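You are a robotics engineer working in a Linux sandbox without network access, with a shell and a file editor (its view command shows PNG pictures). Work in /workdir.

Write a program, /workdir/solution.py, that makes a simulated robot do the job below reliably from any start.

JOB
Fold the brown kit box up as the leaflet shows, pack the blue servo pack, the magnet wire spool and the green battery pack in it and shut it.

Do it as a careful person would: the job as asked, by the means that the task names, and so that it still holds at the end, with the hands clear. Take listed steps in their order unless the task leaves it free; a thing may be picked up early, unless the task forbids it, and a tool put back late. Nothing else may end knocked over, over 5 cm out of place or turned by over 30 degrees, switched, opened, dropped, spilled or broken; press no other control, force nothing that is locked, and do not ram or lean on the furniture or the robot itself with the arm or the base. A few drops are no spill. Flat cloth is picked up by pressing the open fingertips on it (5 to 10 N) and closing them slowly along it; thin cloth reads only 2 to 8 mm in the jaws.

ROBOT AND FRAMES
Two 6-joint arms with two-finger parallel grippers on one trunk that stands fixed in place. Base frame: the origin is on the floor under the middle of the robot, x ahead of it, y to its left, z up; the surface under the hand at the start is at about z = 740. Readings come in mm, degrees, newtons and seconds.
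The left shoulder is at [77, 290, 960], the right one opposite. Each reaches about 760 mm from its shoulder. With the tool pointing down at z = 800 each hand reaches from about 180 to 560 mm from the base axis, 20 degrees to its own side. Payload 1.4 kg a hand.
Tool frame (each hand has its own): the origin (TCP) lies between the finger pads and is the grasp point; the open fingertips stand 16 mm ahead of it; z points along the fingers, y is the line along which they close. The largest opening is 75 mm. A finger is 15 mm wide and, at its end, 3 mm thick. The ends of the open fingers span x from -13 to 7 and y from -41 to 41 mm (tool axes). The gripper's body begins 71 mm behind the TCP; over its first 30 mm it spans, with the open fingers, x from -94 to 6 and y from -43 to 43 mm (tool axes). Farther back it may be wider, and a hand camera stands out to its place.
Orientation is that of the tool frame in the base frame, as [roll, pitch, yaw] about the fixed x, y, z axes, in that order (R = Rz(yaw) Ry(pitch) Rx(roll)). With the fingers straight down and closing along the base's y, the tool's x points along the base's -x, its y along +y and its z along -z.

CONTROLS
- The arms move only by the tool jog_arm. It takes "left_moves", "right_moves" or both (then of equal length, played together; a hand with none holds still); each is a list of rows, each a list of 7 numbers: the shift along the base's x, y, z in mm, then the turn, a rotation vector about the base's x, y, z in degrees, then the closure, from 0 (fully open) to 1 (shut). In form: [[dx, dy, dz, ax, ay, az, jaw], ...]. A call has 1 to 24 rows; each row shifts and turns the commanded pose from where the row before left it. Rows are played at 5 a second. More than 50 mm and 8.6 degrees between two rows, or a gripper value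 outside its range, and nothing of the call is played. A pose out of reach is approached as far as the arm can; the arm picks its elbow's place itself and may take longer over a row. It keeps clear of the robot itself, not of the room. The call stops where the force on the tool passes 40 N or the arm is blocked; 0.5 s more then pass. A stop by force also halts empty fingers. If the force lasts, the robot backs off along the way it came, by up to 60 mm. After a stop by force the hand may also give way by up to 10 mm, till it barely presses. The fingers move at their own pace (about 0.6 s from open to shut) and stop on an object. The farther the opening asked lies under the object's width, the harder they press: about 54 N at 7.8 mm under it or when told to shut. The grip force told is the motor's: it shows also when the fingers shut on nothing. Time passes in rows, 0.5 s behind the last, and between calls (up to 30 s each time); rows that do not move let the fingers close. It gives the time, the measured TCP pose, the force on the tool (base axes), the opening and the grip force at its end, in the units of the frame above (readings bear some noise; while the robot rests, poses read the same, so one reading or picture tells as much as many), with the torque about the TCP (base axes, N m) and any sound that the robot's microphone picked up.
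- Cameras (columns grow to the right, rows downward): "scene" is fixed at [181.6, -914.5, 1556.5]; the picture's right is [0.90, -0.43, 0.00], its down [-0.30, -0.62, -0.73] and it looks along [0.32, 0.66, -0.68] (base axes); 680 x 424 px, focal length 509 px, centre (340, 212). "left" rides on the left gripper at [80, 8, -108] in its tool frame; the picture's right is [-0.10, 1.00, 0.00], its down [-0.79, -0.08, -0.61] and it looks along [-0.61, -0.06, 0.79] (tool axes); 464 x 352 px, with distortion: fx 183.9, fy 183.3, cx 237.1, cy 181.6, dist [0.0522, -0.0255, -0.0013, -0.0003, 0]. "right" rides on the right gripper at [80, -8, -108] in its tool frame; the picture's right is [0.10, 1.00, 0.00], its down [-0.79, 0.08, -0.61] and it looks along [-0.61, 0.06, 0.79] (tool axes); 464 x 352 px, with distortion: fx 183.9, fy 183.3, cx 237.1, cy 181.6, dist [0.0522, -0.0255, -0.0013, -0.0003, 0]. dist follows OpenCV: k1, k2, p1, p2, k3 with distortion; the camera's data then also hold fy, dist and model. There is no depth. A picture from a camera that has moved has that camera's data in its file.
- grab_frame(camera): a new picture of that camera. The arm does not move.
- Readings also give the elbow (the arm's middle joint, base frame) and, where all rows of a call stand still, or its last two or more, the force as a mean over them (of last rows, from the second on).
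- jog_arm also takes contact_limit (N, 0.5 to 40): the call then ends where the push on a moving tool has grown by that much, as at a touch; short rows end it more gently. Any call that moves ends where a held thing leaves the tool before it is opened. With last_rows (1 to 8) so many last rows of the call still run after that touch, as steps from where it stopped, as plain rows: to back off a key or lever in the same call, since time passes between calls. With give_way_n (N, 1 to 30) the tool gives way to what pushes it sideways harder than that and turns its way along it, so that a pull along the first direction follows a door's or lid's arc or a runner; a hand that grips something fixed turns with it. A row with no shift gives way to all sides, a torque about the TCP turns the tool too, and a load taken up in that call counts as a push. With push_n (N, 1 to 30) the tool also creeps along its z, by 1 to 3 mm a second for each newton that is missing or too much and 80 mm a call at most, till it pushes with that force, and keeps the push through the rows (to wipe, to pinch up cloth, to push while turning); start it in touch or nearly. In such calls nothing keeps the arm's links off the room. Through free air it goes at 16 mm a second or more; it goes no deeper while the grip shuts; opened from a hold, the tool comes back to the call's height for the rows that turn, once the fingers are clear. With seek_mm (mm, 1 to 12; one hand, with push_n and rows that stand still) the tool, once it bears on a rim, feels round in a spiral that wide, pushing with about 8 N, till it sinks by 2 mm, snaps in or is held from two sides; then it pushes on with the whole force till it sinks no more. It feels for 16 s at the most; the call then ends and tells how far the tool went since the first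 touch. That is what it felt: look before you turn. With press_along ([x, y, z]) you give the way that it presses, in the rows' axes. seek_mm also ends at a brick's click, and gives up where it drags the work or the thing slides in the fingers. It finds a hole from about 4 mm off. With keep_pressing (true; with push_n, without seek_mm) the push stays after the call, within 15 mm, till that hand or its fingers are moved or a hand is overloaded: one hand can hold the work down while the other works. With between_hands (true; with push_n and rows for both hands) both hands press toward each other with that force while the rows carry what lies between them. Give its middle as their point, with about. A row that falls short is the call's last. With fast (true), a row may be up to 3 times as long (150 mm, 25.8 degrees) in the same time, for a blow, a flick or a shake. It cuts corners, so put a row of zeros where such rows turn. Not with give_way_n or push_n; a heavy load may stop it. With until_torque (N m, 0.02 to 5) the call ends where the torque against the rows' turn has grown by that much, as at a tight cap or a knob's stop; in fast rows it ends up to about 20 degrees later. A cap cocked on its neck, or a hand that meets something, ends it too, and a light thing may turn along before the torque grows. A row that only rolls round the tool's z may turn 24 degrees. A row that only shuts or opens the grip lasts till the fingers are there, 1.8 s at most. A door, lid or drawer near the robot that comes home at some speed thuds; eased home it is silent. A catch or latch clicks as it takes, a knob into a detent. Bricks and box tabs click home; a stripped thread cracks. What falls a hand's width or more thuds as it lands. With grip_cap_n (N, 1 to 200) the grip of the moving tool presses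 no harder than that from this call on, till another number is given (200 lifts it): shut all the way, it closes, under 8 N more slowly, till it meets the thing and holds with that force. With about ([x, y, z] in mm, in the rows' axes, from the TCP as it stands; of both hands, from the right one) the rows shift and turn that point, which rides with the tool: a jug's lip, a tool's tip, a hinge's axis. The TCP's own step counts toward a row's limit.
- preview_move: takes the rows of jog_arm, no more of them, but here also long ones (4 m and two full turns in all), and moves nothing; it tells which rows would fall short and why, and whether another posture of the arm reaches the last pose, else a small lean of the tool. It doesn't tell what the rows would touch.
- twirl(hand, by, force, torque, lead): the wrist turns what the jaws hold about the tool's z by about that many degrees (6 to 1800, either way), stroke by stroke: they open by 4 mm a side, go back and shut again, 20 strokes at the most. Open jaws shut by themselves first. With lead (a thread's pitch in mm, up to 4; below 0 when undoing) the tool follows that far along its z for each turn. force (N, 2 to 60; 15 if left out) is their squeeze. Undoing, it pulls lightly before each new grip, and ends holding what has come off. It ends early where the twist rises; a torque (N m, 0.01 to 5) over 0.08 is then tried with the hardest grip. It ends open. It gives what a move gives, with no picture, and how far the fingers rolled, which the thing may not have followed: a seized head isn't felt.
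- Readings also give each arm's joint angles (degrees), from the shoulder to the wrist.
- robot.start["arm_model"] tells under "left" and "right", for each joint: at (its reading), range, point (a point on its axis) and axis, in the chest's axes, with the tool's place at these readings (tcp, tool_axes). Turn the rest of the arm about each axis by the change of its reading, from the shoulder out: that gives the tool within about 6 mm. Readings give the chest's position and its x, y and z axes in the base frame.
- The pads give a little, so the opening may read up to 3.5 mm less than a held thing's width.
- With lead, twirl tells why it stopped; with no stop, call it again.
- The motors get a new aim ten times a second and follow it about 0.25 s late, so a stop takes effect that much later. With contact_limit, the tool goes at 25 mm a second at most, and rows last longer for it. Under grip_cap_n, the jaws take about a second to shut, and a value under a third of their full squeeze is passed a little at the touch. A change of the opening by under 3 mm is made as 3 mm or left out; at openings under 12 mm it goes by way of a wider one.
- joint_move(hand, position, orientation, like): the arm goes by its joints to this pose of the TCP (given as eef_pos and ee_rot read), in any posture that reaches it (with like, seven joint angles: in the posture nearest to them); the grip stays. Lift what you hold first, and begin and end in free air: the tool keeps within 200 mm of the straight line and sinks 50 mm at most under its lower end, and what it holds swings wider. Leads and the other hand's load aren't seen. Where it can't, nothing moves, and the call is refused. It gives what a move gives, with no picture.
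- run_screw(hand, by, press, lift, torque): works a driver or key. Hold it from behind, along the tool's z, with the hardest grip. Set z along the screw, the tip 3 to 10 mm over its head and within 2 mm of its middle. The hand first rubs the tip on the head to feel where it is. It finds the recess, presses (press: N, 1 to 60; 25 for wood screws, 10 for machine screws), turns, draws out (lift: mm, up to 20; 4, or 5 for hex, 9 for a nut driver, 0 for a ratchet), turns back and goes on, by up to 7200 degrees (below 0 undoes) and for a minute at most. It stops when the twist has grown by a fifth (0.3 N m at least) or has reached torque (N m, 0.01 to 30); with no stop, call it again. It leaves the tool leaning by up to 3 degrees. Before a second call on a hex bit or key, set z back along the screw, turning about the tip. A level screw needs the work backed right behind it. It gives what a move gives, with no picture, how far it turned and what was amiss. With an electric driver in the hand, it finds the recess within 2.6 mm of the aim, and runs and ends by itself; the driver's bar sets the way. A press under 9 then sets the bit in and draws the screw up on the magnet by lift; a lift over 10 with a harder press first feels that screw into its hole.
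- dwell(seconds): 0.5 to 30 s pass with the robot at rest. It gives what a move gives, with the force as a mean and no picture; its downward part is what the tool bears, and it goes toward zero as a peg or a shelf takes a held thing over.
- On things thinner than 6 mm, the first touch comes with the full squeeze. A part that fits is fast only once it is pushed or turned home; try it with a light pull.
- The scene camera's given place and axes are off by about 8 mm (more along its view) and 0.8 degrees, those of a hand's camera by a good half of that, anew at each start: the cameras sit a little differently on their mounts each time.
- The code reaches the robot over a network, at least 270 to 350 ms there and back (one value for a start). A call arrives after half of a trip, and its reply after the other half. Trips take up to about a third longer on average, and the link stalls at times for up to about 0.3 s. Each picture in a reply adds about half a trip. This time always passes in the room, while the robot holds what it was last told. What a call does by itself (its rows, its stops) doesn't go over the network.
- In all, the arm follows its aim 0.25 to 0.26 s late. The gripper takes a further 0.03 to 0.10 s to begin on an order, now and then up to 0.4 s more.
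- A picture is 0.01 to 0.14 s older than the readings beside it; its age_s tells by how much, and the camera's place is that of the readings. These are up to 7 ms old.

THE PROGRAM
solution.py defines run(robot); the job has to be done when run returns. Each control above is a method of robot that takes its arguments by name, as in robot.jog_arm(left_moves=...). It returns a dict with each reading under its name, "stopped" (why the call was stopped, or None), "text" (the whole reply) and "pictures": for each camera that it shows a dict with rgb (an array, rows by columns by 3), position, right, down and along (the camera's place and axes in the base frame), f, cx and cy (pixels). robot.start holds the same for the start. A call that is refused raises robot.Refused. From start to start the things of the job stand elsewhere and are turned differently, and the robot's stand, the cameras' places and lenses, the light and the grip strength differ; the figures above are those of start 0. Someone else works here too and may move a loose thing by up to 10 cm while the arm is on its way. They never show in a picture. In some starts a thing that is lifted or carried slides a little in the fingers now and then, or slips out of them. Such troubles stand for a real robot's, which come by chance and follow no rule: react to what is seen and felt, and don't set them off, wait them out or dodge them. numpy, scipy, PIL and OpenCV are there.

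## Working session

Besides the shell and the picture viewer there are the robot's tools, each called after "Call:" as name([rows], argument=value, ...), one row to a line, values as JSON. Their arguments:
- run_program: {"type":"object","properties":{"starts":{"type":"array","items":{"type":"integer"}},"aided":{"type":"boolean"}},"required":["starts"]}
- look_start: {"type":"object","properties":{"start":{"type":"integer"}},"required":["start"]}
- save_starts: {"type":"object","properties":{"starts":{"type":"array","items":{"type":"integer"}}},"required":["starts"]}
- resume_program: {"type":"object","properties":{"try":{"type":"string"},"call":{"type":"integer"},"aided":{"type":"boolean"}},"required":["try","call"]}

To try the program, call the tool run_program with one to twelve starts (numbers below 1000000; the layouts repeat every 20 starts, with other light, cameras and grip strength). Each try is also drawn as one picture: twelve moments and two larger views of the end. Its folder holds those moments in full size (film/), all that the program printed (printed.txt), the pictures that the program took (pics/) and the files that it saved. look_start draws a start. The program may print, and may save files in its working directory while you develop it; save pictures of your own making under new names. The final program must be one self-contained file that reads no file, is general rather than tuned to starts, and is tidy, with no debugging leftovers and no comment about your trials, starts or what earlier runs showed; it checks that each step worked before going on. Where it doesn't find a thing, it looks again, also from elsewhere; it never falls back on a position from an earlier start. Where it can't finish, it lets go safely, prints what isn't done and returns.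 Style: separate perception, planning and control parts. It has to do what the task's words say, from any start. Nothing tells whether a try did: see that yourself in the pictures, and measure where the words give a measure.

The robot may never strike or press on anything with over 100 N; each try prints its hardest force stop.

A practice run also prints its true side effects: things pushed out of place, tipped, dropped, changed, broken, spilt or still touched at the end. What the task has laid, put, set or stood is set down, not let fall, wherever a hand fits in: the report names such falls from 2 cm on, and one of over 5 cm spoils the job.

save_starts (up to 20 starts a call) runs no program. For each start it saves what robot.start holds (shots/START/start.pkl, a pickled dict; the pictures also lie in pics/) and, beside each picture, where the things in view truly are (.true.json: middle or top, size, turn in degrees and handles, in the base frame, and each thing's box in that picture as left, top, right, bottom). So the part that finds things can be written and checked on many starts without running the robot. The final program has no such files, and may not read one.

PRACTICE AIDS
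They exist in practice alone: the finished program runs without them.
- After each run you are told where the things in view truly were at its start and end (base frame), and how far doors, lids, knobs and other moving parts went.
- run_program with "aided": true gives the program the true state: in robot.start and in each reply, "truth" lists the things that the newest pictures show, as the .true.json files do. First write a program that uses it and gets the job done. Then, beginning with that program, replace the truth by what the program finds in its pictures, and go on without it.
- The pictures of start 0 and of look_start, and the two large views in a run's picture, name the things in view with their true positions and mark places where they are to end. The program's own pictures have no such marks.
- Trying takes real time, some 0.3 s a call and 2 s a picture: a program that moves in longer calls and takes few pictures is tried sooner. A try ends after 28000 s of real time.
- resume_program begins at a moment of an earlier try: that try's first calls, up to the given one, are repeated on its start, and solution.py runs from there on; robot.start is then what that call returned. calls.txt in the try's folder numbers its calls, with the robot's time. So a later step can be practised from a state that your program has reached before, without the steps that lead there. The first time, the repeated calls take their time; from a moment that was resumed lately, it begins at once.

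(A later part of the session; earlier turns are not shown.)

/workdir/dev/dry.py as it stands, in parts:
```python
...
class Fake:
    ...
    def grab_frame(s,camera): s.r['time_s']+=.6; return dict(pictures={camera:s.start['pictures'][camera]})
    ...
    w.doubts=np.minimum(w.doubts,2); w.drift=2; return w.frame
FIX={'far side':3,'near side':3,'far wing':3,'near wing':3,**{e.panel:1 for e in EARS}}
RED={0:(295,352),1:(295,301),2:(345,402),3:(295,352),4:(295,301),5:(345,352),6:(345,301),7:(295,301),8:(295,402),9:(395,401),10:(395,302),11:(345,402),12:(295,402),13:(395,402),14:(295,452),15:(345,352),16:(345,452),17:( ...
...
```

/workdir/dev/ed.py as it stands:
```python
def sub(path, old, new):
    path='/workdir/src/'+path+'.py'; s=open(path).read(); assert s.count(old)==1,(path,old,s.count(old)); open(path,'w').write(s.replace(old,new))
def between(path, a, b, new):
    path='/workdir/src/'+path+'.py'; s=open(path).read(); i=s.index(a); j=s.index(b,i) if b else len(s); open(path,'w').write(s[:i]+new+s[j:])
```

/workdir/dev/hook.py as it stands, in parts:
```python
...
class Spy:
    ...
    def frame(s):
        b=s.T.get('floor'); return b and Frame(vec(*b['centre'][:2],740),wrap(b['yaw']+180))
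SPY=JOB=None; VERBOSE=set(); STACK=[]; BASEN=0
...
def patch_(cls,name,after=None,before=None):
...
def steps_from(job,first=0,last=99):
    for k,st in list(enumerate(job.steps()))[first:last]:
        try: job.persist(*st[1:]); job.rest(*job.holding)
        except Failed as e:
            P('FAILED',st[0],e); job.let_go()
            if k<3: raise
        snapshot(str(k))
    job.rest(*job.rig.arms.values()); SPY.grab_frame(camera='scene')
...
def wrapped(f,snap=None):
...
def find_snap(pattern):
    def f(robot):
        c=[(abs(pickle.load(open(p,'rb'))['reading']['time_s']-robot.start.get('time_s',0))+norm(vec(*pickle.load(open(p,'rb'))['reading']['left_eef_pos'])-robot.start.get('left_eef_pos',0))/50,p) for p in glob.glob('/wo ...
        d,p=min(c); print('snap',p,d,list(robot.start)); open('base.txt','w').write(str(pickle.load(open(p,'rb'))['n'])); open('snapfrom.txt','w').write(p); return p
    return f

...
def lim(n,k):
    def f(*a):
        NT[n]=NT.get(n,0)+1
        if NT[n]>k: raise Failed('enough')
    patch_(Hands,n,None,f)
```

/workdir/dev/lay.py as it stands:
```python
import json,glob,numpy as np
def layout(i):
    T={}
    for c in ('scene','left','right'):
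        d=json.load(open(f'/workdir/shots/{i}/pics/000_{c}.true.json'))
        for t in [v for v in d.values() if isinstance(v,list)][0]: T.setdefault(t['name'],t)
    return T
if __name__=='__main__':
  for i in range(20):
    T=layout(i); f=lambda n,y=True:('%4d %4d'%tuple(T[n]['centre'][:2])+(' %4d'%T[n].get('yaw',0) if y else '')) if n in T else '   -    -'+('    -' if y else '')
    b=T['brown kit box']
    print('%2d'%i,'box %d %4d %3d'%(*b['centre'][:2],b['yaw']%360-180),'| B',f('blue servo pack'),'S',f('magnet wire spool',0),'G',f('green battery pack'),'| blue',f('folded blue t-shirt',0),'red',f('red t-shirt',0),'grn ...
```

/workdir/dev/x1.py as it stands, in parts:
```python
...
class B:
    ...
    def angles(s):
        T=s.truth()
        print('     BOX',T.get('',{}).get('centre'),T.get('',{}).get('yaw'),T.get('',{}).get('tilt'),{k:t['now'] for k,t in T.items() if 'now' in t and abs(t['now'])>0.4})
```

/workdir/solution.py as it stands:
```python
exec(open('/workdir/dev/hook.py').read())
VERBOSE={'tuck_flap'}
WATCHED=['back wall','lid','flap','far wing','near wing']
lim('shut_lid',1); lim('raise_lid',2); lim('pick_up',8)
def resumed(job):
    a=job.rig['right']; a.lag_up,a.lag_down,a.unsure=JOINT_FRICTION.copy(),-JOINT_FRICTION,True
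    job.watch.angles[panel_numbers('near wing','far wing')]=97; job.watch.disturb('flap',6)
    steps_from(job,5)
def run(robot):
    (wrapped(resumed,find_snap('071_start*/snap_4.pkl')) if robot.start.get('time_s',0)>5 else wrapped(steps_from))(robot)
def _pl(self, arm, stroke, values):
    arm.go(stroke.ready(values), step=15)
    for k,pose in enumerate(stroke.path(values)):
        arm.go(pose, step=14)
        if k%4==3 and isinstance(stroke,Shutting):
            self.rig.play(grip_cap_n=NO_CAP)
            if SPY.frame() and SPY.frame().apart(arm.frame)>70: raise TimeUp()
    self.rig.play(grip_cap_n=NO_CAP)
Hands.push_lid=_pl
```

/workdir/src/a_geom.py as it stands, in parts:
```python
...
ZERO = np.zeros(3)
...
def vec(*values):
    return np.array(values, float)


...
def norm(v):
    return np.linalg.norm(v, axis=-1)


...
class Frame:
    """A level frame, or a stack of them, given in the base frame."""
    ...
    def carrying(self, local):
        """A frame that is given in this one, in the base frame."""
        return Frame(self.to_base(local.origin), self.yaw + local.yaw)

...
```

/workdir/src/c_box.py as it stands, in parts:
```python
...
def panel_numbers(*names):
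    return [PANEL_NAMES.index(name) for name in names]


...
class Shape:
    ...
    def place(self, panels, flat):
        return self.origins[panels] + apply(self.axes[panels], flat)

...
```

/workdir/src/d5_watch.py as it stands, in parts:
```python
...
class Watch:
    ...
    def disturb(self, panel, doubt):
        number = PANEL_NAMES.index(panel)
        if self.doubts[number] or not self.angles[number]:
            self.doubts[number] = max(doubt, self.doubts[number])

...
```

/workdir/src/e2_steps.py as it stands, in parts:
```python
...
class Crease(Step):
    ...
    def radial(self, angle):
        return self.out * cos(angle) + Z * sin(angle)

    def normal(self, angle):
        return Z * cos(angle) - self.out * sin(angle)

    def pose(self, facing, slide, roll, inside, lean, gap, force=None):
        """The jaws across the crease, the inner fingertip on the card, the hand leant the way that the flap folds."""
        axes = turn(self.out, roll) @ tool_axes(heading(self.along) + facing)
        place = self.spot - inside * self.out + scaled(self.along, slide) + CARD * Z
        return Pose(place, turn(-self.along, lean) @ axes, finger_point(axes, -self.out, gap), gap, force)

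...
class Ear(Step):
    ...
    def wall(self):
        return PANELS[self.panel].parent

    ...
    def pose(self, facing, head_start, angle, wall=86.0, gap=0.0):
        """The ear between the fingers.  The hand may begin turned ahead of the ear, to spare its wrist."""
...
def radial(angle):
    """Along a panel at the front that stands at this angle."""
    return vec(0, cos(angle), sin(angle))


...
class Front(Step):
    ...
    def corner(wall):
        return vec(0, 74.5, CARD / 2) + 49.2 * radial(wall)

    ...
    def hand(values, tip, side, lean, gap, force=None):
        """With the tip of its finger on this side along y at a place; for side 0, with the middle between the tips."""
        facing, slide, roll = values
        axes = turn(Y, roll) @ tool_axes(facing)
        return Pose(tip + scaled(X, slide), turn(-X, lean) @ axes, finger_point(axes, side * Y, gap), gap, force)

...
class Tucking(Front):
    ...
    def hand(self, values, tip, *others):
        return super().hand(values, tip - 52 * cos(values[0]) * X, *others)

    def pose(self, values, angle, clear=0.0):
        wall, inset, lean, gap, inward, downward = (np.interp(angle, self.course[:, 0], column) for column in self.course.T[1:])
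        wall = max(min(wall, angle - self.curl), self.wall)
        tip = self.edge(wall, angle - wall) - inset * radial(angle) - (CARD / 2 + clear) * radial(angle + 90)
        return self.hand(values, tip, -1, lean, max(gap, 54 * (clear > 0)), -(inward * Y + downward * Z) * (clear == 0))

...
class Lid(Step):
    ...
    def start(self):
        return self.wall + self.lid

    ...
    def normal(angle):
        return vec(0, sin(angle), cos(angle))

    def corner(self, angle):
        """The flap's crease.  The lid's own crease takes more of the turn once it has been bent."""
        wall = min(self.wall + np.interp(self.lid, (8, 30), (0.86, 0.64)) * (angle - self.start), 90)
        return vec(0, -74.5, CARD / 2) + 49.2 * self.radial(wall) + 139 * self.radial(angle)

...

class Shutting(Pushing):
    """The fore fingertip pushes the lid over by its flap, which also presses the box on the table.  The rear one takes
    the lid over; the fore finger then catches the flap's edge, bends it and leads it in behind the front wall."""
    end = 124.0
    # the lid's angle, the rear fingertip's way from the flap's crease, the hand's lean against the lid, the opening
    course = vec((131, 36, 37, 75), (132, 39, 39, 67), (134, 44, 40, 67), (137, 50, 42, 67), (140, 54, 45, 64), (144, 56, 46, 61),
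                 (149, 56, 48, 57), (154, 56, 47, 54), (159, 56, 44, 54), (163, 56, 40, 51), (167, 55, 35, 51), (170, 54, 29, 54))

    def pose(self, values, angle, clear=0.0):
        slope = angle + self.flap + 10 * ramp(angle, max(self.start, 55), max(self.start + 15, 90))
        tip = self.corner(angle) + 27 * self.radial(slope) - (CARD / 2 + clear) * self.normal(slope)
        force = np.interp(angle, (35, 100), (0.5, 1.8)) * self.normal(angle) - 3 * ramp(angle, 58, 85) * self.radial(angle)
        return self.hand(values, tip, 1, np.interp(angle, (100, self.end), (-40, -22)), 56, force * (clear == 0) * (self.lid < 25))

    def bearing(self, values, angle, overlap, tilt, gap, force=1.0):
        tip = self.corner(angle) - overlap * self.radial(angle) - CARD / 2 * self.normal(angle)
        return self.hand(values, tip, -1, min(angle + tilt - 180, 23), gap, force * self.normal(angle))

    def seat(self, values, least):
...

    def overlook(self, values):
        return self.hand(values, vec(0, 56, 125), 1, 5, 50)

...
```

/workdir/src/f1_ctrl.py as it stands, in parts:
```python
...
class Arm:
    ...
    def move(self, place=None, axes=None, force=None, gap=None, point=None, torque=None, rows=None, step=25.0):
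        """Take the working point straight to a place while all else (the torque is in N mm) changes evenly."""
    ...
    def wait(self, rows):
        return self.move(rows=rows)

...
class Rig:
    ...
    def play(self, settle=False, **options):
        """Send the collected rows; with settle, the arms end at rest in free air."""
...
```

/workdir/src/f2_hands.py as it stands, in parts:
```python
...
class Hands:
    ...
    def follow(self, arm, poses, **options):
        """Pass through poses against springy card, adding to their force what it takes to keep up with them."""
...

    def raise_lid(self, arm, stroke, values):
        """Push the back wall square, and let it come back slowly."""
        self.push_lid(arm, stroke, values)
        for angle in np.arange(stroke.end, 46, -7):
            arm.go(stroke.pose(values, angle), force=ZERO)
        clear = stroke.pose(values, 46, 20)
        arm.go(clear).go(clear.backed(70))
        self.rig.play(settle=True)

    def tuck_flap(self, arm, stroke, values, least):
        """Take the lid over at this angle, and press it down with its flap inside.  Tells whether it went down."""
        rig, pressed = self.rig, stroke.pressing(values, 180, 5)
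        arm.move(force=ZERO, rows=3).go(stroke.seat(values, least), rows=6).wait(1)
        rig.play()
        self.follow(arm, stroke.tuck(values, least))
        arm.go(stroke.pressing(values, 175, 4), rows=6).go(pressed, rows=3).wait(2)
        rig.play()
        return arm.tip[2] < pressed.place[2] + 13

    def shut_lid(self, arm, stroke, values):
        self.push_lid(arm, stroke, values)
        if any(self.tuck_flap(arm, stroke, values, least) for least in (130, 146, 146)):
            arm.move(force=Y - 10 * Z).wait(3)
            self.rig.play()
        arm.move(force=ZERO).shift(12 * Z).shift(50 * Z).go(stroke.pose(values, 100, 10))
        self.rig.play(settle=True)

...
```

```bash
cd /workdir; python dev/rp.py 077 12 478 540 bw,lid,flap 2>&1 | cut -c1-200 | grep -v "^... l" | tail -48; cat dev/hook.py
```

```text
479 r n3 [-35 -318 122][-34 -275 158] z[12 39] w56/56 G0 F[4 -3 -1] (336,53,21) flap=59 lid=-0 bw=34  
480 r n8 [-33 -238 130][-32 -196 166] z[13 39] w56/56 G0 F[6 -4 1] (336,53,22) flap=62 lid=1 bw=46  
481 r n4 [-29 -190 157][-28 -148 193] z[13 39] w56/56 G0 F[4 -2 0] (336,53,22) flap=62 lid=3 bw=60  
482 r n4 [-27 -137 167][-27 -95 203] z[12 39] w56/56 G0 F[6 -2 1] (336,53,21) flap=69 lid=6 bw=72  
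483 r n4 [-26 -86 160][-26 -43 196] z[12 39] w56/56 G0 F[3 -0 1] (336,53,21) flap=80 lid=8 bw=84  
484 r n4 [-29 -46 149][-29 0 180] z[11 33] w56/56 G0 F[-5 -2 1] (336,53,21) flap=86 lid=16 bw=90  
485 r n4 [-28 -21 135][-28 31 156] z[11 21] w56/56 G1 F[-4 -3 2] (336,53,21) flap=85 lid=33 bw=90  
486 r n9 [-27 -13 126][-26 48 161] z[12 29] w70/70 G0 F[6 1 0] (336,54,21) flap=60 lid=42 bw=90  
487 r n2 [-28 -10 120][-27 54 148] z[11 23] w70/69 G0 F[-5 -3 1] (336,54,21) flap=60 lid=44 bw=90  
488 r n2 [-27 -2 117][-26 62 135] z[12 15] w67/66 G0 F[-4 -3 0] (336,54,21) flap=64 lid=49 bw=90  
489 r n2 [-26 4 114][-25 63 123] z[12 8] w60/61 G0 F[-5 -3 0] (336,54,21) flap=71 lid=53 bw=90  
490 r n2 [-25 8 111][-24 65 112] z[12 1] w57/56 G0 F[-5 -4 0] (336,54,21) flap=75 lid=58 bw=90  
491 r n2 [-24 14 104][-24 66 100] z[12 -4] w52/52 G1 F[-5 -4 1] (336,54,21) flap=78 lid=64 bw=89  
492 r n2 [-25 14 98][-24 62 90] z[12 -10] w50/49 G0 F[-5 -5 0] (336,54,21) flap=83 lid=72 bw=85  
493 r n2 [-25 17 94][-24 62 83] z[11 -13] w47/46 G1 F[-4 -4 1] (337,52,21) flap=85 lid=74 bw=85  
494 r n2 [-26 22 88][-24 64 75] z[11 -16] w44/45 G1 F[-6 -5 1] (340,45,22) flap=89 lid=77 bw=86  
495 r n2 [-25 23 87][-24 65 74] z[11 -18] w44/45 G1 F[-4 -5 3] (340,45,22) flap=89 lid=77 bw=86  
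496 r n2 [-24 25 87][-23 66 72] z[11 -19] w44/45 G2 F[-5 -5 5] (340,45,22) flap=89 lid=77 bw=86  
497 r n2 [-24 25 87][-23 67 72] z[11 -19] w44/45 G2 F[-3 -3 6] (340,45,22) flap=89 lid=77 bw=86  
498 r n2 [-24 26 86][-23 67 72] z[11 -19] w44/45 G3 F[-0 -1 8] (340,45,22) flap=89 lid=77 bw=86  
499 r n2 [-24 25 84][-23 69 68] z[12 -20] w47/47 G1 F[-4 -4 9] (340,45,22) flap=90 lid=78 bw=86  
500 r n2 [-24 25 84][-23 70 67] z[12 -20] w47/47 G2 F[-5 -4 10] (340,45,22) flap=90 lid=78 bw=86  
501 r n2 [-24 26 84][-23 70 67] z[12 -20] w47/47 G2 F[1 2 12] (340,45,22) flap=90 lid=78 bw=86  
502 r n11 [-26 23 81][-24 83 86] z[13 5] w60/60 G1 F[-1 -2 21] (340,45,22) flap=90 lid=78 bw=86  
503 r n4 [-26 24 80][-25 84 86] z[13 5] w60/60 G1 F[-0 -2 26] (340,45,22) flap=90 lid=78 bw=86  
504 r n13 [-26 -58 170][-25 -14 206] z[13 38] w57/56 G0 F[5 0 -1] (340,46,21) flap=60 lid=51 bw=59  
506 r n12 [-20 12 131][-20 62 127] z[11 -5] w50/50 G0 F[5 4 1] (340,46,21) flap=60 lid=46  
508 r n15 [-82 66 123][-17 102 123] z[-1 0] w75/75 G0 F[-1 0 2] (340,46,21) flap=60 lid=46  
510 r n12 [-26 9 129][-25 58 124] z[11 -5] w50/50 G0 F[1 0 1] (340,46,21) flap=60 lid=46  
512 r n12 [-29 -102 198][-29 -55 228] z[13 31] w56/56 G0 F[5 1 1] (340,46,21) flap=60 lid=46 bw=50  
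514 r n3 [-33 -128 194][-33 -84 228] z[13 37] w56/56 G0 F[-0 -0 1] (340,46,21) flap=60 lid=46 bw=50  
515 r n9 [-39 -154 242][-35 -86 264] z[6 17] w72/72 G0 F[-5 -2 -3] (340,46,21) flap=60 lid=46 bw=50  
516 r n12 [-202 -382 171][-175 -313 170] z[1 -1] w75/75 G0 F[4 -1 1] (340,46,21) lid=46 flap=60  
"""development wrapper: builds the program from src/, logs, and compares with the truth"""
import sys,glob,pickle,time,traceback
exec(''.join(open(f).read() for f in sorted(glob.glob('/workdir/src/*.py'))))
np.set_printoptions(precision=1,suppress=True,linewidth=220)
def tname(n):
    n=n.replace('brown kit box','').strip()
    return {'':'floor','lid flap':'flap'}.get(n,n.replace('left','far').replace('right','near').replace('lid wing','wing'))
SHORT=dict(zip(PANEL_NAMES,'floor fw wt iw bw lid flap fs ffe fbe fwg ns nfe nbe nwg'.split()))
TIME_UP=1400
class TimeUp(BaseException): pass
class Spy:
    def __init__(s,robot):
        s.robot=robot; s.start=robot.start; s.Refused=robot.Refused; s.T={}; s.log=[]; s.n=0; s.time=0; s.take('start',{},robot.start)
    def take(s,k,kw,r):
        s.seen={tname(t['name']):t for t in r.get('truth',[])}; s.T.update(s.seen); s.log.append((k,kw,r)); s.time=r.get('time_s',s.time)
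        ex=[(a,v) for a,v in r.items() if not any(a.endswith(x) for x in ['_pos','_rot','_force','_torque','_width',' angles','_elbow','position','axes',' force']) and a not in ('text','truth','pictures','time_s','arm_model') and v is not None and 'joints allow' not in a and 'so far' not in a and 'left the tool' not in str(v)]
        if ex and k in('jog_arm','joint_move','dwell') and not r.get('stopped'): P('NOTE',str(ex)[:130])
        return r
    def __getattr__(s,k):
        def f(**kw):
            if s.time>TIME_UP: raise TimeUp()
            s.n+=1; return s.take(k,kw,getattr(s.robot,k)(**kw))
        return f
    def frame(s):
        b=s.T.get('floor'); return b and Frame(vec(*b['centre'][:2],740),wrap(b['yaw']+180))
SPY=JOB=None; VERBOSE=set(); STACK=[]; BASEN=0
def P(*a): print('%d/%.0f'%(SPY.n+BASEN,SPY.time) if SPY else '',*a)
def F(f): return '(%.0f,%.0f,%.0f)'%(*f.origin[:2],f.yaw)
def truth(names=None): return ' '.join('%s=%.0f'%(SHORT[n],t['now']) for n,t in SPY.seen.items() if 'now' in t and abs(t['now'])>1.5 and (names is None or n in names))
def tpart(p,inbox):
    t=SPY.T.get(p.name)
    if not t: return ''
    f=Frame(vec(*t['centre']),t.get('yaw',0)); return F(SPY.frame().relative(f) if inbox else f)+('' if t['centre'][2]<758 else 'z%.0f'%t['centre'][2])
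def patch_(cls,name,after=None,before=None):
    f=getattr(cls,name) if cls else globals()[name]
    def g(*a,**k):
        ctx=before(*a,**k) if before else None; STACK.append(name); t=time.process_time()
        try: r=f(*a,**k)
        finally: STACK.pop()
        if after: after(r,ctx,time.process_time()-t,*a,**k)
        return r
    setattr(cls,name,g) if cls else globals().__setitem__(name,g)
def _see(r,d0,t,w,hand):
    s=LAST[0]; tf=SPY.frame(); tr=lambda n:SPY.seen.get(n,{}).get('now')
    folds=' '.join('%s %.0f%s(%.0f)'%(SHORT[n],w.angles[k],'' if tr(n) is None else '/%.0f'%tr(n),w.doubts[k]) for k,n in enumerate(PANEL_NAMES) if d0[k]>KNOWN or (tr(n) is not None and abs(tr(n)-w.angles[k])>7))
    P(' see',hand[0],'m%.2f/%.0f'%(s.match,s.support),'NONE' if r is None else F(w.frame)+' z%+.0f'%(r.origin[2]-740),'T'+F(tf) if tf else '',folds)
LAST=[None]
patch_(BoxFit,'solve',lambda r,*a,**k:LAST.__setitem__(0,r if LAST[0] is None or r.match>=LAST[0].match else LAST[0]))
patch_(Watch,'see_box',_see,lambda w,h:(LAST.__setitem__(0,None),w.doubts.copy())[1])
patch_(Watch,'survey',lambda r,c,t,w,*a:P('survey',r,F(w.frame),'T'+F(SPY.frame()) if SPY.frame() else '',[(p.name[:4],F(f)) for p,f in w.places.items()],[c.offsets for c in w.chains.values()],'%.0fs'%t))
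patch_(Watch,'see_parts',lambda r,c,t,w,h,ps:P(' parts',h[0],' '.join('%s %s T%s'%(p.name[:4],(F(w.packed[p])+'in' if p in w.packed else F(r[p])) if p in r else '-',tpart(p,p in w.packed)) for p in ps)))
patch_(None,'choose_station',lambda r,c,t,site,o,steps,later=():r and P('station',F(site.frame),'->',F(r),'%.0f>%.0f'%tuple(rate_stations(site,steps,vec(*[(*f.origin[:2],f.yaw) for f in (site.frame,r)]))),'%.0fs'%t))
CH=[None]
patch_(None,'choose',lambda r,*a,**k:CH.__setitem__(0,r)); patch_(None,'plan_carry',lambda r,*a,**k:CH.__setitem__(0,r[1]))
patch_(Job,'let_go',None,lambda j:P('LETGO'))
def _stroke(name):
    def before(h,arm,*a):
        st=CH[0]; P(name.upper(),getattr(getattr(a[0],'crease',a[0]),'panel',getattr(a[0],'name','')) if a else '',arm.hand[0],' '.join('%.0f'%v if np.ndim(v)==0 and not isinstance(v,tuple) else str([getattr(u,'panel',np.round(u) if isinstance(u,float) else u) for u in v]).replace('np.float64','') for v in st.values) if st else '','room %.0f'%st.room if st else '',*['%.0f'%x for x in a[2:] if isinstance(x,(float,bool,np.bool_,int))])
    patch_(Hands,name,None,before)
for n in vars(Hands).copy():
    if n not in('withdraw','push_lid','let_go','plant','follow') and n[0]!='_': _stroke(n)
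def _play(r,arms,t,rig,*a,**k):
    if VERBOSE&set(STACK) and 'travel' not in STACK:
        for x in arms: P('    %s g%s e%s F%s w%.0f/%.0f'%(x.hand[0],x.goal.round(0),(x.tip-x.goal).round(0),x.felt.round(0),x.width,x.gap),truth(WATCHED))
WATCHED=None
patch_(Rig,'play',_play,lambda rig,*a,**k:[x for x in rig.arms.values() if x.rows]); patch_(Rig,'travel')
def snapshot(tag):
    w,rig=JOB.watch,JOB.rig; rb=w.robot; w.robot=rig.robot=None
    import copy
    st=dict(n=SPY.n+BASEN,T=SPY.T,cams={h:(c.chain.offsets,c.mount.place,c.mount.axes,c.stated.place,c.stated.axes) for h,c in w.cameras.items()},pal={h:vars(p) for h,p in w.palettes.items()},
        frame=vars(w.frame),drift=w.drift,angles=w.angles.copy(),doubts=w.doubts.copy(),clutter=w.clutter[0].distance<0,places={p.name:vars(f) for p,f in w.places.items()},packed={p.name:vars(f) for p,f in w.packed.items()},
        arms={h:dict(lag_up=a.lag_up,lag_down=a.lag_down,command=a.command,gap=a.gap,rest=a in JOB.resting) for h,a in rig.arms.items()},reading={k:v for k,v in rig.reading.items() if k!='pictures'},
        latest={h:{k:v for k,v in vars(p).items() if k!='eye'} for h,p in w.latest.items()})
    w.robot=rig.robot=rb; pickle.dump(st,open('snap_%s.pkl'%tag,'wb')); P('== snapshot',tag)
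def restore(robot,path):
    global BASEN
    st=pickle.load(open(path,'rb')); BASEN=st['n']; SPY.T={**st['T'],**SPY.T}
    HandCamera.__init__=lambda s,hand,start:(setattr(s,'hand',hand),setattr(s,'chain',Chain(hand,st['cams'][hand][0])),setattr(s,'mount',Eye(*st['cams'][hand][1:3])),setattr(s,'stated',Eye(*st['cams'][hand][3:])))[0]
    robot.start={**st['reading'],**robot.start}; job=Job(robot); w=job.watch
    w.palettes={h:Palette(**p) for h,p in st['pal'].items()}; w.frame=Frame(**st['frame']); w.drift,w.angles,w.doubts=st['drift'],st['angles'],st['doubts']; w.clutter=[Slab(st['clutter'],CLUTTER_HEIGHT)]
    w.places={p:Frame(**st['places'][p.name]) for p in PARTS if p.name in st['places']}
    w.packed={p:Frame(**st['packed'][p.name]) for p in PARTS if p.name in st.get('packed',{})}
    for h,d in st['latest'].items(): w.latest[h]=p=Picture.__new__(Picture); vars(p).update(d)
    for h,d in st['arms'].items():
        a=job.rig[h]; a.take_up(d['command']); a.lag_up,a.lag_down,a.gap=d['lag_up'],d['lag_down'],d['gap']; a.frame=w.frame
        if d['rest']: job.resting.add(a)
    return job
def steps_from(job,first=0,last=99):
    for k,st in list(enumerate(job.steps()))[first:last]:
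        try: job.persist(*st[1:]); job.rest(*job.holding)
        except Failed as e:
            P('FAILED',st[0],e); job.let_go()
            if k<3: raise
        snapshot(str(k))
    job.rest(*job.rig.arms.values()); SPY.grab_frame(camera='scene')
_Stopped=Stopped.__init__
def _st(s,*a): _Stopped(s,*a); P('STOP',str(a)[:110])
Stopped.__init__=_st
def wrapped(f,snap=None):
    def run(robot):
        global SPY,JOB
        sys.stdout=open('out.txt','w',buffering=1); SPY=Spy(robot)
        try: JOB=restore(SPY,snap(robot) if callable(snap) else snap) if snap else Job(SPY); f(JOB)
        except (Stopped,Failed,TimeUp) as e: P('ABORT',repr(e)[:300])
        except Exception: P('CRASH',traceback.format_exc()[-1500:])
        finally:
            P('end',truth(),'cpu %.0f'%time.process_time()); pickle.dump(SPY.log,open('log.pkl','wb'))
    return run
patch_(Hands,'plant',lambda r,n,t,h,arm,p,v:P('  plant want %.0f aim %.0f got %.0f n%d F%s'%(p.inside,*r,SPY.n-n,arm.felt.round(0))),lambda *a:SPY.n)

def find_snap(pattern):
    def f(robot):
        c=[(abs(pickle.load(open(p,'rb'))['reading']['time_s']-robot.start.get('time_s',0))+norm(vec(*pickle.load(open(p,'rb'))['reading']['left_eef_pos'])-robot.start.get('left_eef_pos',0))/50,p) for p in glob.glob('/workdir/runs/'+pattern)]
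        d,p=min(c); print('snap',p,d,list(robot.start)); open('base.txt','w').write(str(pickle.load(open(p,'rb'))['n'])); open('snapfrom.txt','w').write(p); return p
    return f

NT={}
def lim(n,k):
    def f(*a):
        NT[n]=NT.get(n,0)+1
        if NT[n]>k: raise Failed('enough')
    patch_(Hands,n,None,f)
```

```bash
cd /workdir; tail -45 runs/058_start15/solution.py | cut -c1-240; sed -n 1,211p src/e1_room.py
```

```text
exec(open('/workdir/dev/hook.py').read())
@wrapped
def run(robot):
    rig=boot(robot)
    t_lid2(rig)
    if ang('lid')<80: t_lid2(rig,3)


# =====================================================================================================
# Planning: room for the arms
# =====================================================================================================

HOVER = 72.0           # height at which a fingertip clears the walls
AMPLE_ROOM, FAIR_ROOM, LEAST_ROOM = 24.0, 10.0, -12.0
MOST_LEAD = 110.0      # the robot takes an aim much farther from the tool than this for a blocked arm
REST = {"left": (vec(290, 345, 925), tool_axes(0)), "right": (vec(290, -345, 925), tool_axes(0))}
NOTHING = np.zeros((0, 3))


def other_hand(hand):
    return "left" if hand == "right" else "right"


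@dataclass
class Site:
    """The arms, the frame in which poses are given, and what is in the way."""
    chains: dict
    frame: Frame
    slabs: list


@dataclass
class Pose:
    """A point of the hand at a place, where it pushes with a force.  load outlines a part between the jaws."""
    place: np.ndarray
    axes: np.ndarray
    point: np.ndarray
    gap: float = 0.0
    force: np.ndarray = None
    load: np.ndarray = None

    @property
    def push(self):
        return ZERO if self.force is None else self.force

    def raised(self, height):
        return Pose(self.place * vec(1, 1, 0) + height * Z, self.axes, self.point, self.gap)

    def backed(self, way):
        """Drawn back along the fingers."""
        return Pose(self.place - way * self.axes[..., 2], self.axes, self.point, self.gap)

    def tool(self, frame):
        """The TCP's pose in the base frame."""
        return frame.to_base(self.place - apply(self.axes, self.point)), frame.axes @ self.axes

    def moved(self, old, new):
        """This pose of the old frame, given in the new one."""
        return Pose(new.from_base(old.to_base(self.place)), turn(Z, old.yaw - new.yaw) @ self.axes, self.point, self.gap)


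@dataclass
class Stance:
    """A hand, the values chosen for its step, the room that is left, and the balls that its arm passes through."""
    hand: str
    values: tuple
    room: float
    balls: np.ndarray


class Step:
    """Something that a hand does.  poses(kind, *values) lists poses that it passes through; each value has a range
    (least, best, most, the room that it is worth to stay at the best)."""
    hands, kinds, ranges = HANDS, (0, 180), ()

    def poses(self, kind, *values):
        raise NotImplementedError

    def obstacles(self, frame):
        """What only gets in the way while the step lasts."""
        return []

    def cost(self, values):
        low, best, high, worth = vec(*self.ranges).T
        return (worth * ((values - best) / np.maximum(high - best, best - low)) ** 2).sum(-1)


def finger_point(axes, direction, gap):
    """The tip (tool frame) of the finger that stands on this side of the hand."""
    side = np.sign(np.sum(axes[..., 1] * direction, -1))
    return FINGERTIP + side[..., None] * Y * gap / 2


def finger_outline(gap):
    """Points on the wedge-shaped fingers, in the tool frame; the first two are their tips."""
    return vec(*[FINGERTIP + side * (gap / 2 + 2) * Y for side in (-1, 1)],
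               *[(7 - share * 1.15 * h, side * (gap / 2 + back * (3 + 0.36 * h)), 16 - h)
                 for share, step in ((0, 14), (0.5, 14), (1, 4)) for h in range(14, 87, step) for side in (-1, 1) for back in (0, 1)])


def room_to_slabs(slabs, points, radii=0.0):
    return reduce(np.minimum, [(slab.room(points) - radii).min(-1) for slab in slabs], np.full(points.shape[:-2], 99.0))


def arm_clearance(slabs, position, axes, outline, balls):
    """How far an arm and the outline of its hand stay from the slabs and, but for the fingertips, from the table."""
    points = np.concatenate([position[..., None, :] + outline @ np.swapaxes(axes, -1, -2), balls[..., BEHIND_FINGERS, :]], -2)
    radii = np.r_[np.zeros(len(outline)), BALLS[BEHIND_FINGERS, 4]]
    return np.minimum(room_to_slabs(slabs, points, radii), (points[..., 2] - radii - TABLE_Z)[..., 2:].min(-1))


def assess(site, hand, pose):
    """The room that a pose leaves, and the balls that outline the arm as it is aimed and as it stands."""
    chain, (position, axes) = site.chains[hand], pose.tool(site.frame)
    q, reach = chain.solve(position, axes)
    aim = q + chain.deflection(q, site.frame.to_base(pose.place), apply(site.frame.axes, pose.push))
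    balls = chain.balls(np.stack([aim, q]))
    clearance = arm_clearance(site.slabs, position, axes, finger_outline(pose.gap), balls[1])
    if pose.load is not None:
        clearance = np.minimum(clearance, room_to_slabs(site.slabs, site.frame.to_base(pose.load)))
    lead = norm(chain.tcp(aim)[0] - position)
    rooms = [reach + 10, joint_room(aim), *room_to_shelf(balls), AMPLE_ROOM + (MOST_LEAD - 15 - lead) / 4, 12 + 2 * clearance]
    return np.min(rooms, 0), balls


def room_for(site, step, hand, kind, values, avoid=()):
    """The room that a step leaves for a stack of values; avoid lists the other arm's balls in its poses."""
    rooms, balls = zip(*[assess(site, hand, pose) for pose in step.poses(kind, *values.T)])
    rooms += tuple(room_between(own, other[:, None]).min(0) for own in balls for other in avoid)
    return np.minimum(reduce(np.minimum, rooms), AMPLE_ROOM)


def choose(site, step, hands=None, avoid=()):
    """The stance that suits a step best."""
    site = Site(site.chains, site.frame, site.slabs + step.obstacles(site.frame))
    low, _, high, _ = vec(*step.ranges).T
    options = [(*search(lambda values: room_for(site, step, hand, kind, values, avoid) - step.cost(values), low, high, 20 + 20 * len(low)),
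                hand, kind) for hand in hands or step.hands for kind in step.kinds]
    found, _, hand, kind = max(options, key=lambda option: option[1])
    values = (kind, *map(np.asarray, found))
    return Stance(hand, values, room_for(site, step, hand, kind, found[None], avoid)[0],
                  np.array([assess(site, hand, pose)[1] for pose in step.poses(*values)]))


def rate_stations(site, steps, stations):
    """How well the worst of some steps could be done with the box at each station (x, y, yaw)."""
    site = Site(site.chains, station_frame(stations), site.slabs)
    merits = [np.full(len(stations), AMPLE_ROOM)]
    for step in steps:
        low, _, high, _ = vec(*step.ranges).T
        shares = np.stack([np.arange(12) / 11, (np.arange(12) * 0.382 + 0.5) % 1], -1)
        values = low + (high - low) * shares[:, ::-1][:, -len(low):]
        merits.append(np.max([room_for(site, step, hand, kind, values) - step.cost(values)
                              for hand in step.hands for kind in step.kinds], (0, 2)))
    return np.min(merits, 0)


def station_frame(stations):
    return Frame((stations * vec(1, 1, 0) + TABLE_Z * Z)[..., None, :], stations[..., 2:])


def choose_station(site, outline, steps, later=()):
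    """A frame to which the box can be slid, with more room for steps and if it may be for later ones; None if
    it is best left where it is."""
    here = np.r_[site.frame.origin[:2], site.frame.yaw][None]

    def free(stations, count):
        path = site.frame.toward(station_frame(stations), vec(0, 0.25, 0.5, 0.75, 1)[:, None, None])
        rooms = np.array([room_to_slabs([slab], path.to_base(outline)) for slab in site.slabs])
        return stations[((rooms.min(1) > np.minimum(rooms[:, 0], 2) - 3) & (rooms[:, -1] > 2)).all(0)][:count]

    def merit(stations):
        way = site.frame.apart(station_frame(stations))[:, 0]
        return rate_stations(site, steps, stations) + 0.3 * np.maximum(rate_stations(site, later, stations), -10) - way / 80

    if rate_stations(site, steps, here)[0] >= FAIR_ROOM:
        return None
    random = np.random.default_rng(0)
    stations = np.vstack([here, free(random.uniform((280, -130, -25), (440, 160, 35), (4000, 3)), 70)])
    best = stations[np.argsort(-merit(stations))[:5]]
    stations = np.vstack([here, best, free(best[random.integers(len(best), size=300)] + random.normal(size=(300, 3)) * (10, 14, 4), 45)])
    merits = merit(stations)
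    x, y, yaw = stations[merits.argmax()]
    return Frame(vec(x, y, TABLE_Z), yaw) if merits.max() > merits[0] + 3 else None


def plan_route(site, hand, start, goal, other, outline):
    """Postures that lead from start to goal, over the slabs and around the other arm's balls; None if there are
    none.  outline holds the points of the fingers and of what they carry."""
    chain, lifts = site.chains[hand], np.arange(0, 170, 12.0)
    rest = chain.joints(*REST[hand])
    routes = []
    for via in ([], [(start + goal + 2 * rest) / 4], [np.r_[(goal + rest)[:3] / 2, goal[3:]]], [rest]):
        corners = [start, *via, goal]
        position, axes = chain.tcp(np.vstack([np.linspace(a, b, 14, endpoint=False) for a, b in zip(corners, corners[1:])] + [goal]))
        way = np.r_[0, np.cumsum(norm(np.diff(position, axis=0)))]
        q, reach = chain.solve(position + scaled(Z, lifts)[:, None], axes)
        balls = chain.balls(q)
        clearance = arm_clearance(site.slabs, position + scaled(Z, lifts)[:, None], axes, outline, balls)
        wanted = 4 + 14 * ramp(np.minimum(way, way[-1] - way), 10, 70)
        rooms = np.min([reach + 18, room_between(balls, other), room_to_shelf(balls) + 4, 12 + 2 * (clearance - wanted)], 0)
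        needed = lifts[np.minimum(rooms, 12).argmax(0)]
        lift = (needed - 0.8 * np.maximum(np.abs(way - way[:, None]) - 15, 0)).max(1)
        room = rooms[np.searchsorted(lifts, lift - 1), np.arange(len(way))][2:-2].min()
        routes.append((min(room, 12) - way[-1] / 300, room, np.vstack([chain.joints(position + scaled(Z, lift), axes), goal])))
        if room >= 12:
            break
    _, room, route = max(routes, key=lambda option: option[0])
    return route if room > LEAST_ROOM else None


def viewpoints(site, hand, spot, other):
    """Poses from which a hand's camera can look at a spot."""
    poses = [Pose(spot * vec(1, 1, 0) + apply(turn(Z, yaw), vec(-back, 0, height)), tool_axes(yaw), FINGERTIP, FULL_GAP)
             for yaw in range(-140, 141, 40) for back, height in ((0, 105), (80, 125), (60, 205))]
    rated = [(pose, *assess(site, hand, pose)) for pose in poses]
    return [pose for pose, room, balls in rated if min(room - 8, room_between(balls[1], other) + 4) > FAIR_ROOM]
```

```bash
cd /workdir; grep -n "def follow" -A22 src/f2_hands.py; sed -n 1,60p src/c_box.py; cat dev/ed.py
```

```text
112:    def follow(self, arm, poses, **options):
113-        """Pass through poses against springy card, adding to their force what it takes to keep up with them."""
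114-        extra = ZERO
115-        for pose in poses:
116-            for _ in range(3):
117-                arm.go(pose, force=pose.push + extra, rows=2)
118-                self.rig.play(**options)
119-                miss = (pose.place - arm.tip) * vec(0, 1, 1)
120-                extra = np.clip(extra + 0.09 * miss, (0, -4, -8), (0, 3.5, 3.5))
121-                if norm(miss) < 8:
122-                    break
123-
124-    def peel_front(self, arm, stroke, values):
125-        """Bend the flat front wall up by the inner wall's edge, far enough for that to stay off the table.  The
126-        fingertip slides up to the edge as its push on the table is eased."""
127-        landing, touching = stroke.ready(values), stroke.pose(values, 0)
128-        arm.go(landing.raised(14)).go(landing, step=6).move(force=-4 * Z, rows=2)
129-        arm.go(touching, force=touching.push - 10 * Z, rows=4).go(touching, force=touching.push - 2 * Z, rows=8)
130-        self.rig.play(grip_cap_n=NO_CAP)
131-        for pose in stroke.path(values):
132-            arm.go(pose, rows=1)
133-        arm.wait(2).go(stroke.pose(values, 32, 20), step=12).go(stroke.pose(values, 24, 30).raised(HOVER))
134-        self.rig.play(settle=True)


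# =====================================================================================================
# The box: panels on creases.  A fold angle is 0 on the flat blank and 90 on the finished box.
# =====================================================================================================

CARD = 2.7
SLOT_Y, SLOT_ENDS = 68.0, (28.0, 64.0)


@dataclass(frozen=True)
class Panel:
    """hinge is a point of the crease to the parent, out leads from it into the panel; all on the flat blank."""
    parent: str
    hinge: tuple
    out: tuple
    outline: tuple


def strip(parent, start, end, half_width, half_end=None):
    """A panel across the blank."""
    half_end = half_end or half_width
    return Panel(parent, (0, start), (0, np.sign(end - start)), ((half_width, start), (half_end, end), (-half_end, end), (-half_width, start)))


def side_panels(name, side):
    def panel(parent, hinge, out, *outline):
        return Panel(parent, (side * hinge[0], hinge[1]), (side * out[0], out[1]), tuple((side * x, y) for x, y in outline))

    wall = name + " side"
    return {wall: panel("floor", (84, 0), (1, 0), (84, -71.2), (133.4, -71.2), (133.4, 71.2), (84, 71.2)),
            name + " front ear": panel(wall, (0, 71.2), (0, 1), (87, 71.2), (131, 71.2), (131, 112), (120, 129.8), (87, 129.8)),
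            name + " back ear": panel(wall, (0, -71.2), (0, -1), (87, -71.2), (131, -71.2), (131, -108), (120, -126.4), (87, -126.4)),
            name + " wing": panel("lid", (79.5, 0), (1, 0), (79.5, -128), (93, -135), (107, -151), (121, -176), (121, -240), (79.5, -256))}


PANELS = {"floor": strip(None, -74.5, 74.5, 84), "front wall": strip("floor", 74.5, 123.7, 84),
          "wall top": strip("front wall", 123.7, 130.3, 81), "inner wall": strip("wall top", 130.3, 176, 80.5, 79.5),
          "back wall": strip("floor", -74.5, -123.7, 84), "lid": strip("back wall", -123.7, -262.7, 79.5),
          "flap": strip("lid", -262.7, -302.7, 75, 63), **side_panels("far", 1), **side_panels("near", -1)}
PANEL_NAMES = list(PANELS)
PARENTS = [PANEL_NAMES.index(panel.parent or "floor") for panel in PANELS.values()]
HINGES = vec(*[(*panel.hinge, 0) for panel in PANELS.values()])
HINGE_AXES = np.cross([(*panel.out, 0) for panel in PANELS.values()], Z)


def panel_numbers(*names):
    return [PANEL_NAMES.index(name) for name in names]


def carried_by(number):
    """A panel and all that hang on it."""
    return [number] + [k for child, parent in enumerate(PARENTS) if parent == number != child for k in carried_by(child)]


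def panel_sides(panel):
    """Start, end and outward normal of each side of a panel."""
    corners = vec(*[(*corner, 0) for corner in panel.outline])
    for a, b in zip(corners, np.roll(corners, -1, 0)):
        normal = np.cross(b - a, Z) / norm(b - a)
def sub(path, old, new):
    path='/workdir/src/'+path+'.py'; s=open(path).read(); assert s.count(old)==1,(path,old,s.count(old)); open(path,'w').write(s.replace(old,new))
def between(path, a, b, new):
    path='/workdir/src/'+path+'.py'; s=open(path).read(); i=s.index(a); j=s.index(b,i) if b else len(s); open(path,'w').write(s[:i]+new+s[j:])
```

```bash
cd /workdir; cp -r src old/src_c19a; cat > /tmp/e.py <<'EOF'
exec(open('/workdir/dev/ed.py').read())
between('e2_steps','class Shutting(Pushing):','    def pose(self, values, angle, clear=0.0):\n        slope = angle + self.flap','''class Shutting(Pushing):
    """The fore fingertip pushes the lid over by its flap, which also presses the box on the table.  The rear one takes
    the lid over; the fore finger then catches the flap's edge, bends it and leads it in behind the front wall.
    Meanwhile the hand drags the box along, which keeps the back wall square."""
    end, drag = 124.0, 26.0
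    # the lid's angle, the rear fingertip's way from the flap's crease, the hand's lean against the lid, the opening, the drag
    course = vec((130, 40, 37, 75, 0), (131, 42, 39, 65, 0), (132, 44, 40, 65, 10), (134, 46, 41, 65, 19), (137, 50, 42, 65, 23),
                 (140, 54, 45, 64, 25), (144, 56, 46, 61, 27), (149, 56, 48, 57, 28), (154, 56, 47, 54, 29), (159, 56, 44, 54, 30),
                 (163, 56, 40, 51, 30), (167, 55, 35, 51, 30), (170, 54, 29, 54, 30))

''')
between('e2_steps','    def bearing(self, values','    def overlook','''    def bearing(self, values, angle, overlap, tilt, gap, drag, force=1.0):
        tip = self.corner(angle) - overlap * self.radial(angle) - CARD / 2 * self.normal(angle) + drag * Y
        force = force * self.normal(angle) + np.interp(angle, (130, 134), (-1.5, 0)) * self.radial(angle) + min(drag / 10, 1.5) * Y
        return self.hand(values, tip, -1, min(angle + tilt - 180, 23), gap, force)

    def seat(self, values, least):
        return self.bearing(values, least, 36, 19, FULL_GAP, 0)

    def tuck(self, values, least):
        return [self.bearing(values, max(angle, least), *others) for angle, *others in self.course]

    def pressing(self, values, angle, force):
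        return self.bearing(values, angle, 50, -6, 58, self.drag, force)

''')
sub('f2_hands','''    def follow(self, arm, poses, **options):
        """Pass through poses against springy card, adding to their force what it takes to keep up with them."""''','''    def follow(self, arm, poses, most_miss=np.inf, **options):
        """Pass through poses against springy card, adding to their force what it takes to keep up with them.  Tells
        whether the hand got through."""''')
sub('f2_hands','''                if norm(miss) < 8:
                    break
''','''                if norm(miss) < 8:
                    break
            if norm(miss) > most_miss:
                return False
        return True
''')
between('f2_hands','    def tuck_flap','    def shut_lid','''    def tuck_flap(self, arm, stroke, values, least):
        """Take the lid over at this angle, and press it down with its flap inside.  Tells whether it went down."""
        rig, pressed = self.rig, stroke.pressing(values, 180, 5)
        arm.go(stroke.seat(values, least), rows=6).wait(1)
        rig.play()
        if self.follow(arm, stroke.tuck(values, least), 24):
            arm.go(stroke.pressing(values, 175, 4), rows=6).go(pressed, rows=3).wait(2)
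            rig.play()
        if arm.tip[2] < pressed.place[2] + 13:
            return True
        arm.move(force=ZERO, rows=3)
        arm.frame = arm.frame.carrying(Frame(stroke.drag * Y, 0.0))
        return False

''')
sub('f2_hands','for least in (130, 146, 146)','for least in (125, 142, 142)')
EOF
python /tmp/e.py; grep -n "def carrying" -A4 src/a_geom.py
cat > solution.py <<'EOF'
exec(open('/workdir/dev/hook.py').read())
VERBOSE={'tuck_flap'}
WATCHED=['back wall','lid','flap','far wing','near wing']
lim('shut_lid',1); lim('raise_lid',2); lim('pick_up',8)
def resumed(job):
    a=job.rig['right']; a.lag_up,a.lag_down,a.unsure=JOINT_FRICTION.copy(),-JOINT_FRICTION,True
    job.watch.angles[panel_numbers('near wing','far wing')]=97; job.watch.disturb('flap',6)
    steps_from(job,5)
def run(robot):
    (wrapped(resumed,find_snap('071_start*/snap_4.pkl')) if robot.start.get('time_s',0)>5 else wrapped(steps_from))(robot)
CNT=[0]
def _g(r,c,t,rig,*a,**k):
    if 'tuck_flap' in STACK:
        CNT[0]+=1
        if CNT[0]%3==1: SPY.grab_frame(camera='right')
patch_(Rig,'play',_g)
EOF
cat dev/dry.py | head -60
```

```text
96:    def carrying(self, local):
97-        """A frame that is given in this one, in the base frame."""
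98-        return Frame(self.to_base(local.origin), self.yaw + local.yaw)
99-
100-    def relative(self, other):
"""dry run of solution.py on an ideal fake robot with a crude renderer: catches exceptions, and shows the plans"""
import sys,pickle,os,numpy as np
sys.path.insert(0,'/workdir/dev')
from lay import layout
G={}; exec(open('/workdir/solution.py').read(),G); globals().update({k:v for k,v in G.items() if k[0]!='_'})
class Fake:
    class Refused(Exception): pass
    def __init__(s,i):
        s.start=pickle.load(open(f'/workdir/shots/{i}/start.pkl','rb')); s.r={k:v for k,v in s.start.items() if k not in('arm_model','pictures')}; s.r['stopped']=None; s.r['time_s']=0
    def jog_arm(s,left_moves=None,right_moves=None,**kw):
        for h,m in (('left',left_moves),('right',right_moves)):
            for row in m or []:
                assert np.isfinite(row).all() and norm(row[:3])<=50 and norm(row[3:6])<=8.6 and 0<=row[6]<=1
                p,a=read_pose(s.r,h); s.r[h+'_eef_pos']=list(p+row[:3]); s.r[h+'_ee_rot']=list(Rotation.from_matrix(turn(row[3:6])@a).as_euler('xyz',degrees=True)); s.r[h+'_gripper_width']=max(75*(1-row[6]),WIDTH[0])
        s.r['time_s']+=.2*len(left_moves or right_moves)+.9
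        return dict(s.r)
    def joint_move(s,hand,position,orientation): s.r[hand+'_eef_pos']=position; s.r[hand+'_ee_rot']=orientation; return dict(s.r)
    def grab_frame(s,camera): s.r['time_s']+=.6; return dict(pictures={camera:s.start['pictures'][camera]})
    def dwell(s,seconds): return dict(s.r)
WIDTH=[2]
def fake_survey(w,scene,pictures):
    T=layout(I); b=T['brown kit box']; w.frame=Frame(vec(*b['centre'][:2],740),wrap(b['yaw']+180))
    w.places={p:Frame(vec(*T[p.name]['centre'][:2],740),T[p.name].get('yaw',0)) for p in PARTS}
    rx,ry=RED[I]; x,y=CELLS[...,0],CELLS[...,1]
    w.clutter=[Slab((x<rx-155)|(np.hypot(x-rx,y-ry)<100)|(np.hypot(x-rx-258,y-ry-13)<105)|((y<ry-657)&(x>rx-62)),CLUTTER_HEIGHT)]
    for h in HANDS: w.latest[h]=pictures[h][0].tint(Palette.learn(pictures[h]))
    return True
def fake_see(w,hand):
    if w.other_cases: w.angles,w.doubts=max(map(w.folds,({},*w.other_cases)),key=lambda c:c[0].sum()); w.other_cases=[]
    for k in np.flatnonzero(w.doubts>KNOWN): w.angles[k]+=FIX.get(PANEL_NAMES[k],0)*(w.angles[k]>20)
    w.doubts=np.minimum(w.doubts,2); w.drift=2; return w.frame
FIX={'far side':3,'near side':3,'far wing':3,'near wing':3,**{e.panel:1 for e in EARS}}
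RED={0:(295,352),1:(295,301),2:(345,402),3:(295,352),4:(295,301),5:(345,352),6:(345,301),7:(295,301),8:(295,402),9:(395,401),10:(395,302),11:(345,402),12:(295,402),13:(395,402),14:(295,452),15:(345,352),16:(345,452),17:(345,402),18:(295,251),19:(345,452)}
Watch.survey=fake_survey; Watch.see_box=fake_see; Watch.see_parts=lambda w,h,ps:{p:w.place_of(p) for p in ps}
_pu=Hands.pick_up
def pu(h,arm,part,pose,span):
    WIDTH[0]=span; r=_pu(h,arm,part,pose,span); WIDTH[0]=2; return r
Hands.pick_up=pu
_tf=Hands.tuck_front
def tf(*a):
    WIDTH[0]=8; r=_tf(*a); WIDTH[0]=2; return r
Hands.tuck_front=tf
os.makedirs('/tmp/dry',exist_ok=True); so=sys.stdout
for I in eval(sys.argv[1]) if sys.argv[1:] else [15]:
    G['NT'].clear(); os.makedirs('/tmp/dry/%d'%I,exist_ok=True); os.chdir('/tmp/dry/%d'%I); G['run'](Fake(I)); sys.stdout=so
    L=open('out.txt').read().splitlines(); print(I,' | '.join(re.sub(r'station \S+ -> | \d+s$','',l.split(' ',1)[1]) for l in L if any(k in l for k in('station','ABORT','STOP','FAILED','end ',)) or (' room ' in l and float(l.split(' room ')[1].split()[0])<8))+'  t='+L[-1].split()[0])
    if any('CRASH' in l for l in L): print('\n'.join(L[-7:])); break
```

```bash
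cd /workdir; python dev/dry.py "[12]" 2>&1 | tail -8 | cut -c1-900; tail -8 /tmp/dry/12/out.txt | cut -c1-200
```

```text
12 (368,70,-2) 9>17 | (348,58,-16) -14>14 | (378,93,-7) -12>23 | (301,119,26) -42>19 | (331,-74,5) -43>22 | end  cpu 44  t=323/868
312/850     r g[-1. 29. 88.] e[-1. -0. -0.] F[-1. -0.  0.] w54/54 
313/852     r g[-1. 33. 82.] e[-1. -1. -0.] F[-1. -0.  0.] w54/54 
314/853     r g[-1. 34. 76.] e[-1. -1. -1.] F[-1. -0.  0.] w51/51 
316/855     r g[-1. 37. 71.] e[-1. -1.  0.] F[-1. -0.  0.] w51/51 
317/856     r g[-1. 39. 67.] e[-0. -1.  0.] F[-1. -0.  0.] w54/54 
318/859     r g[-1. 40. 52.] e[ -5.   4. -10.] F[-1. -0.  0.] w58/58 
321/865 == snapshot 9
323/868 end  cpu 44
```

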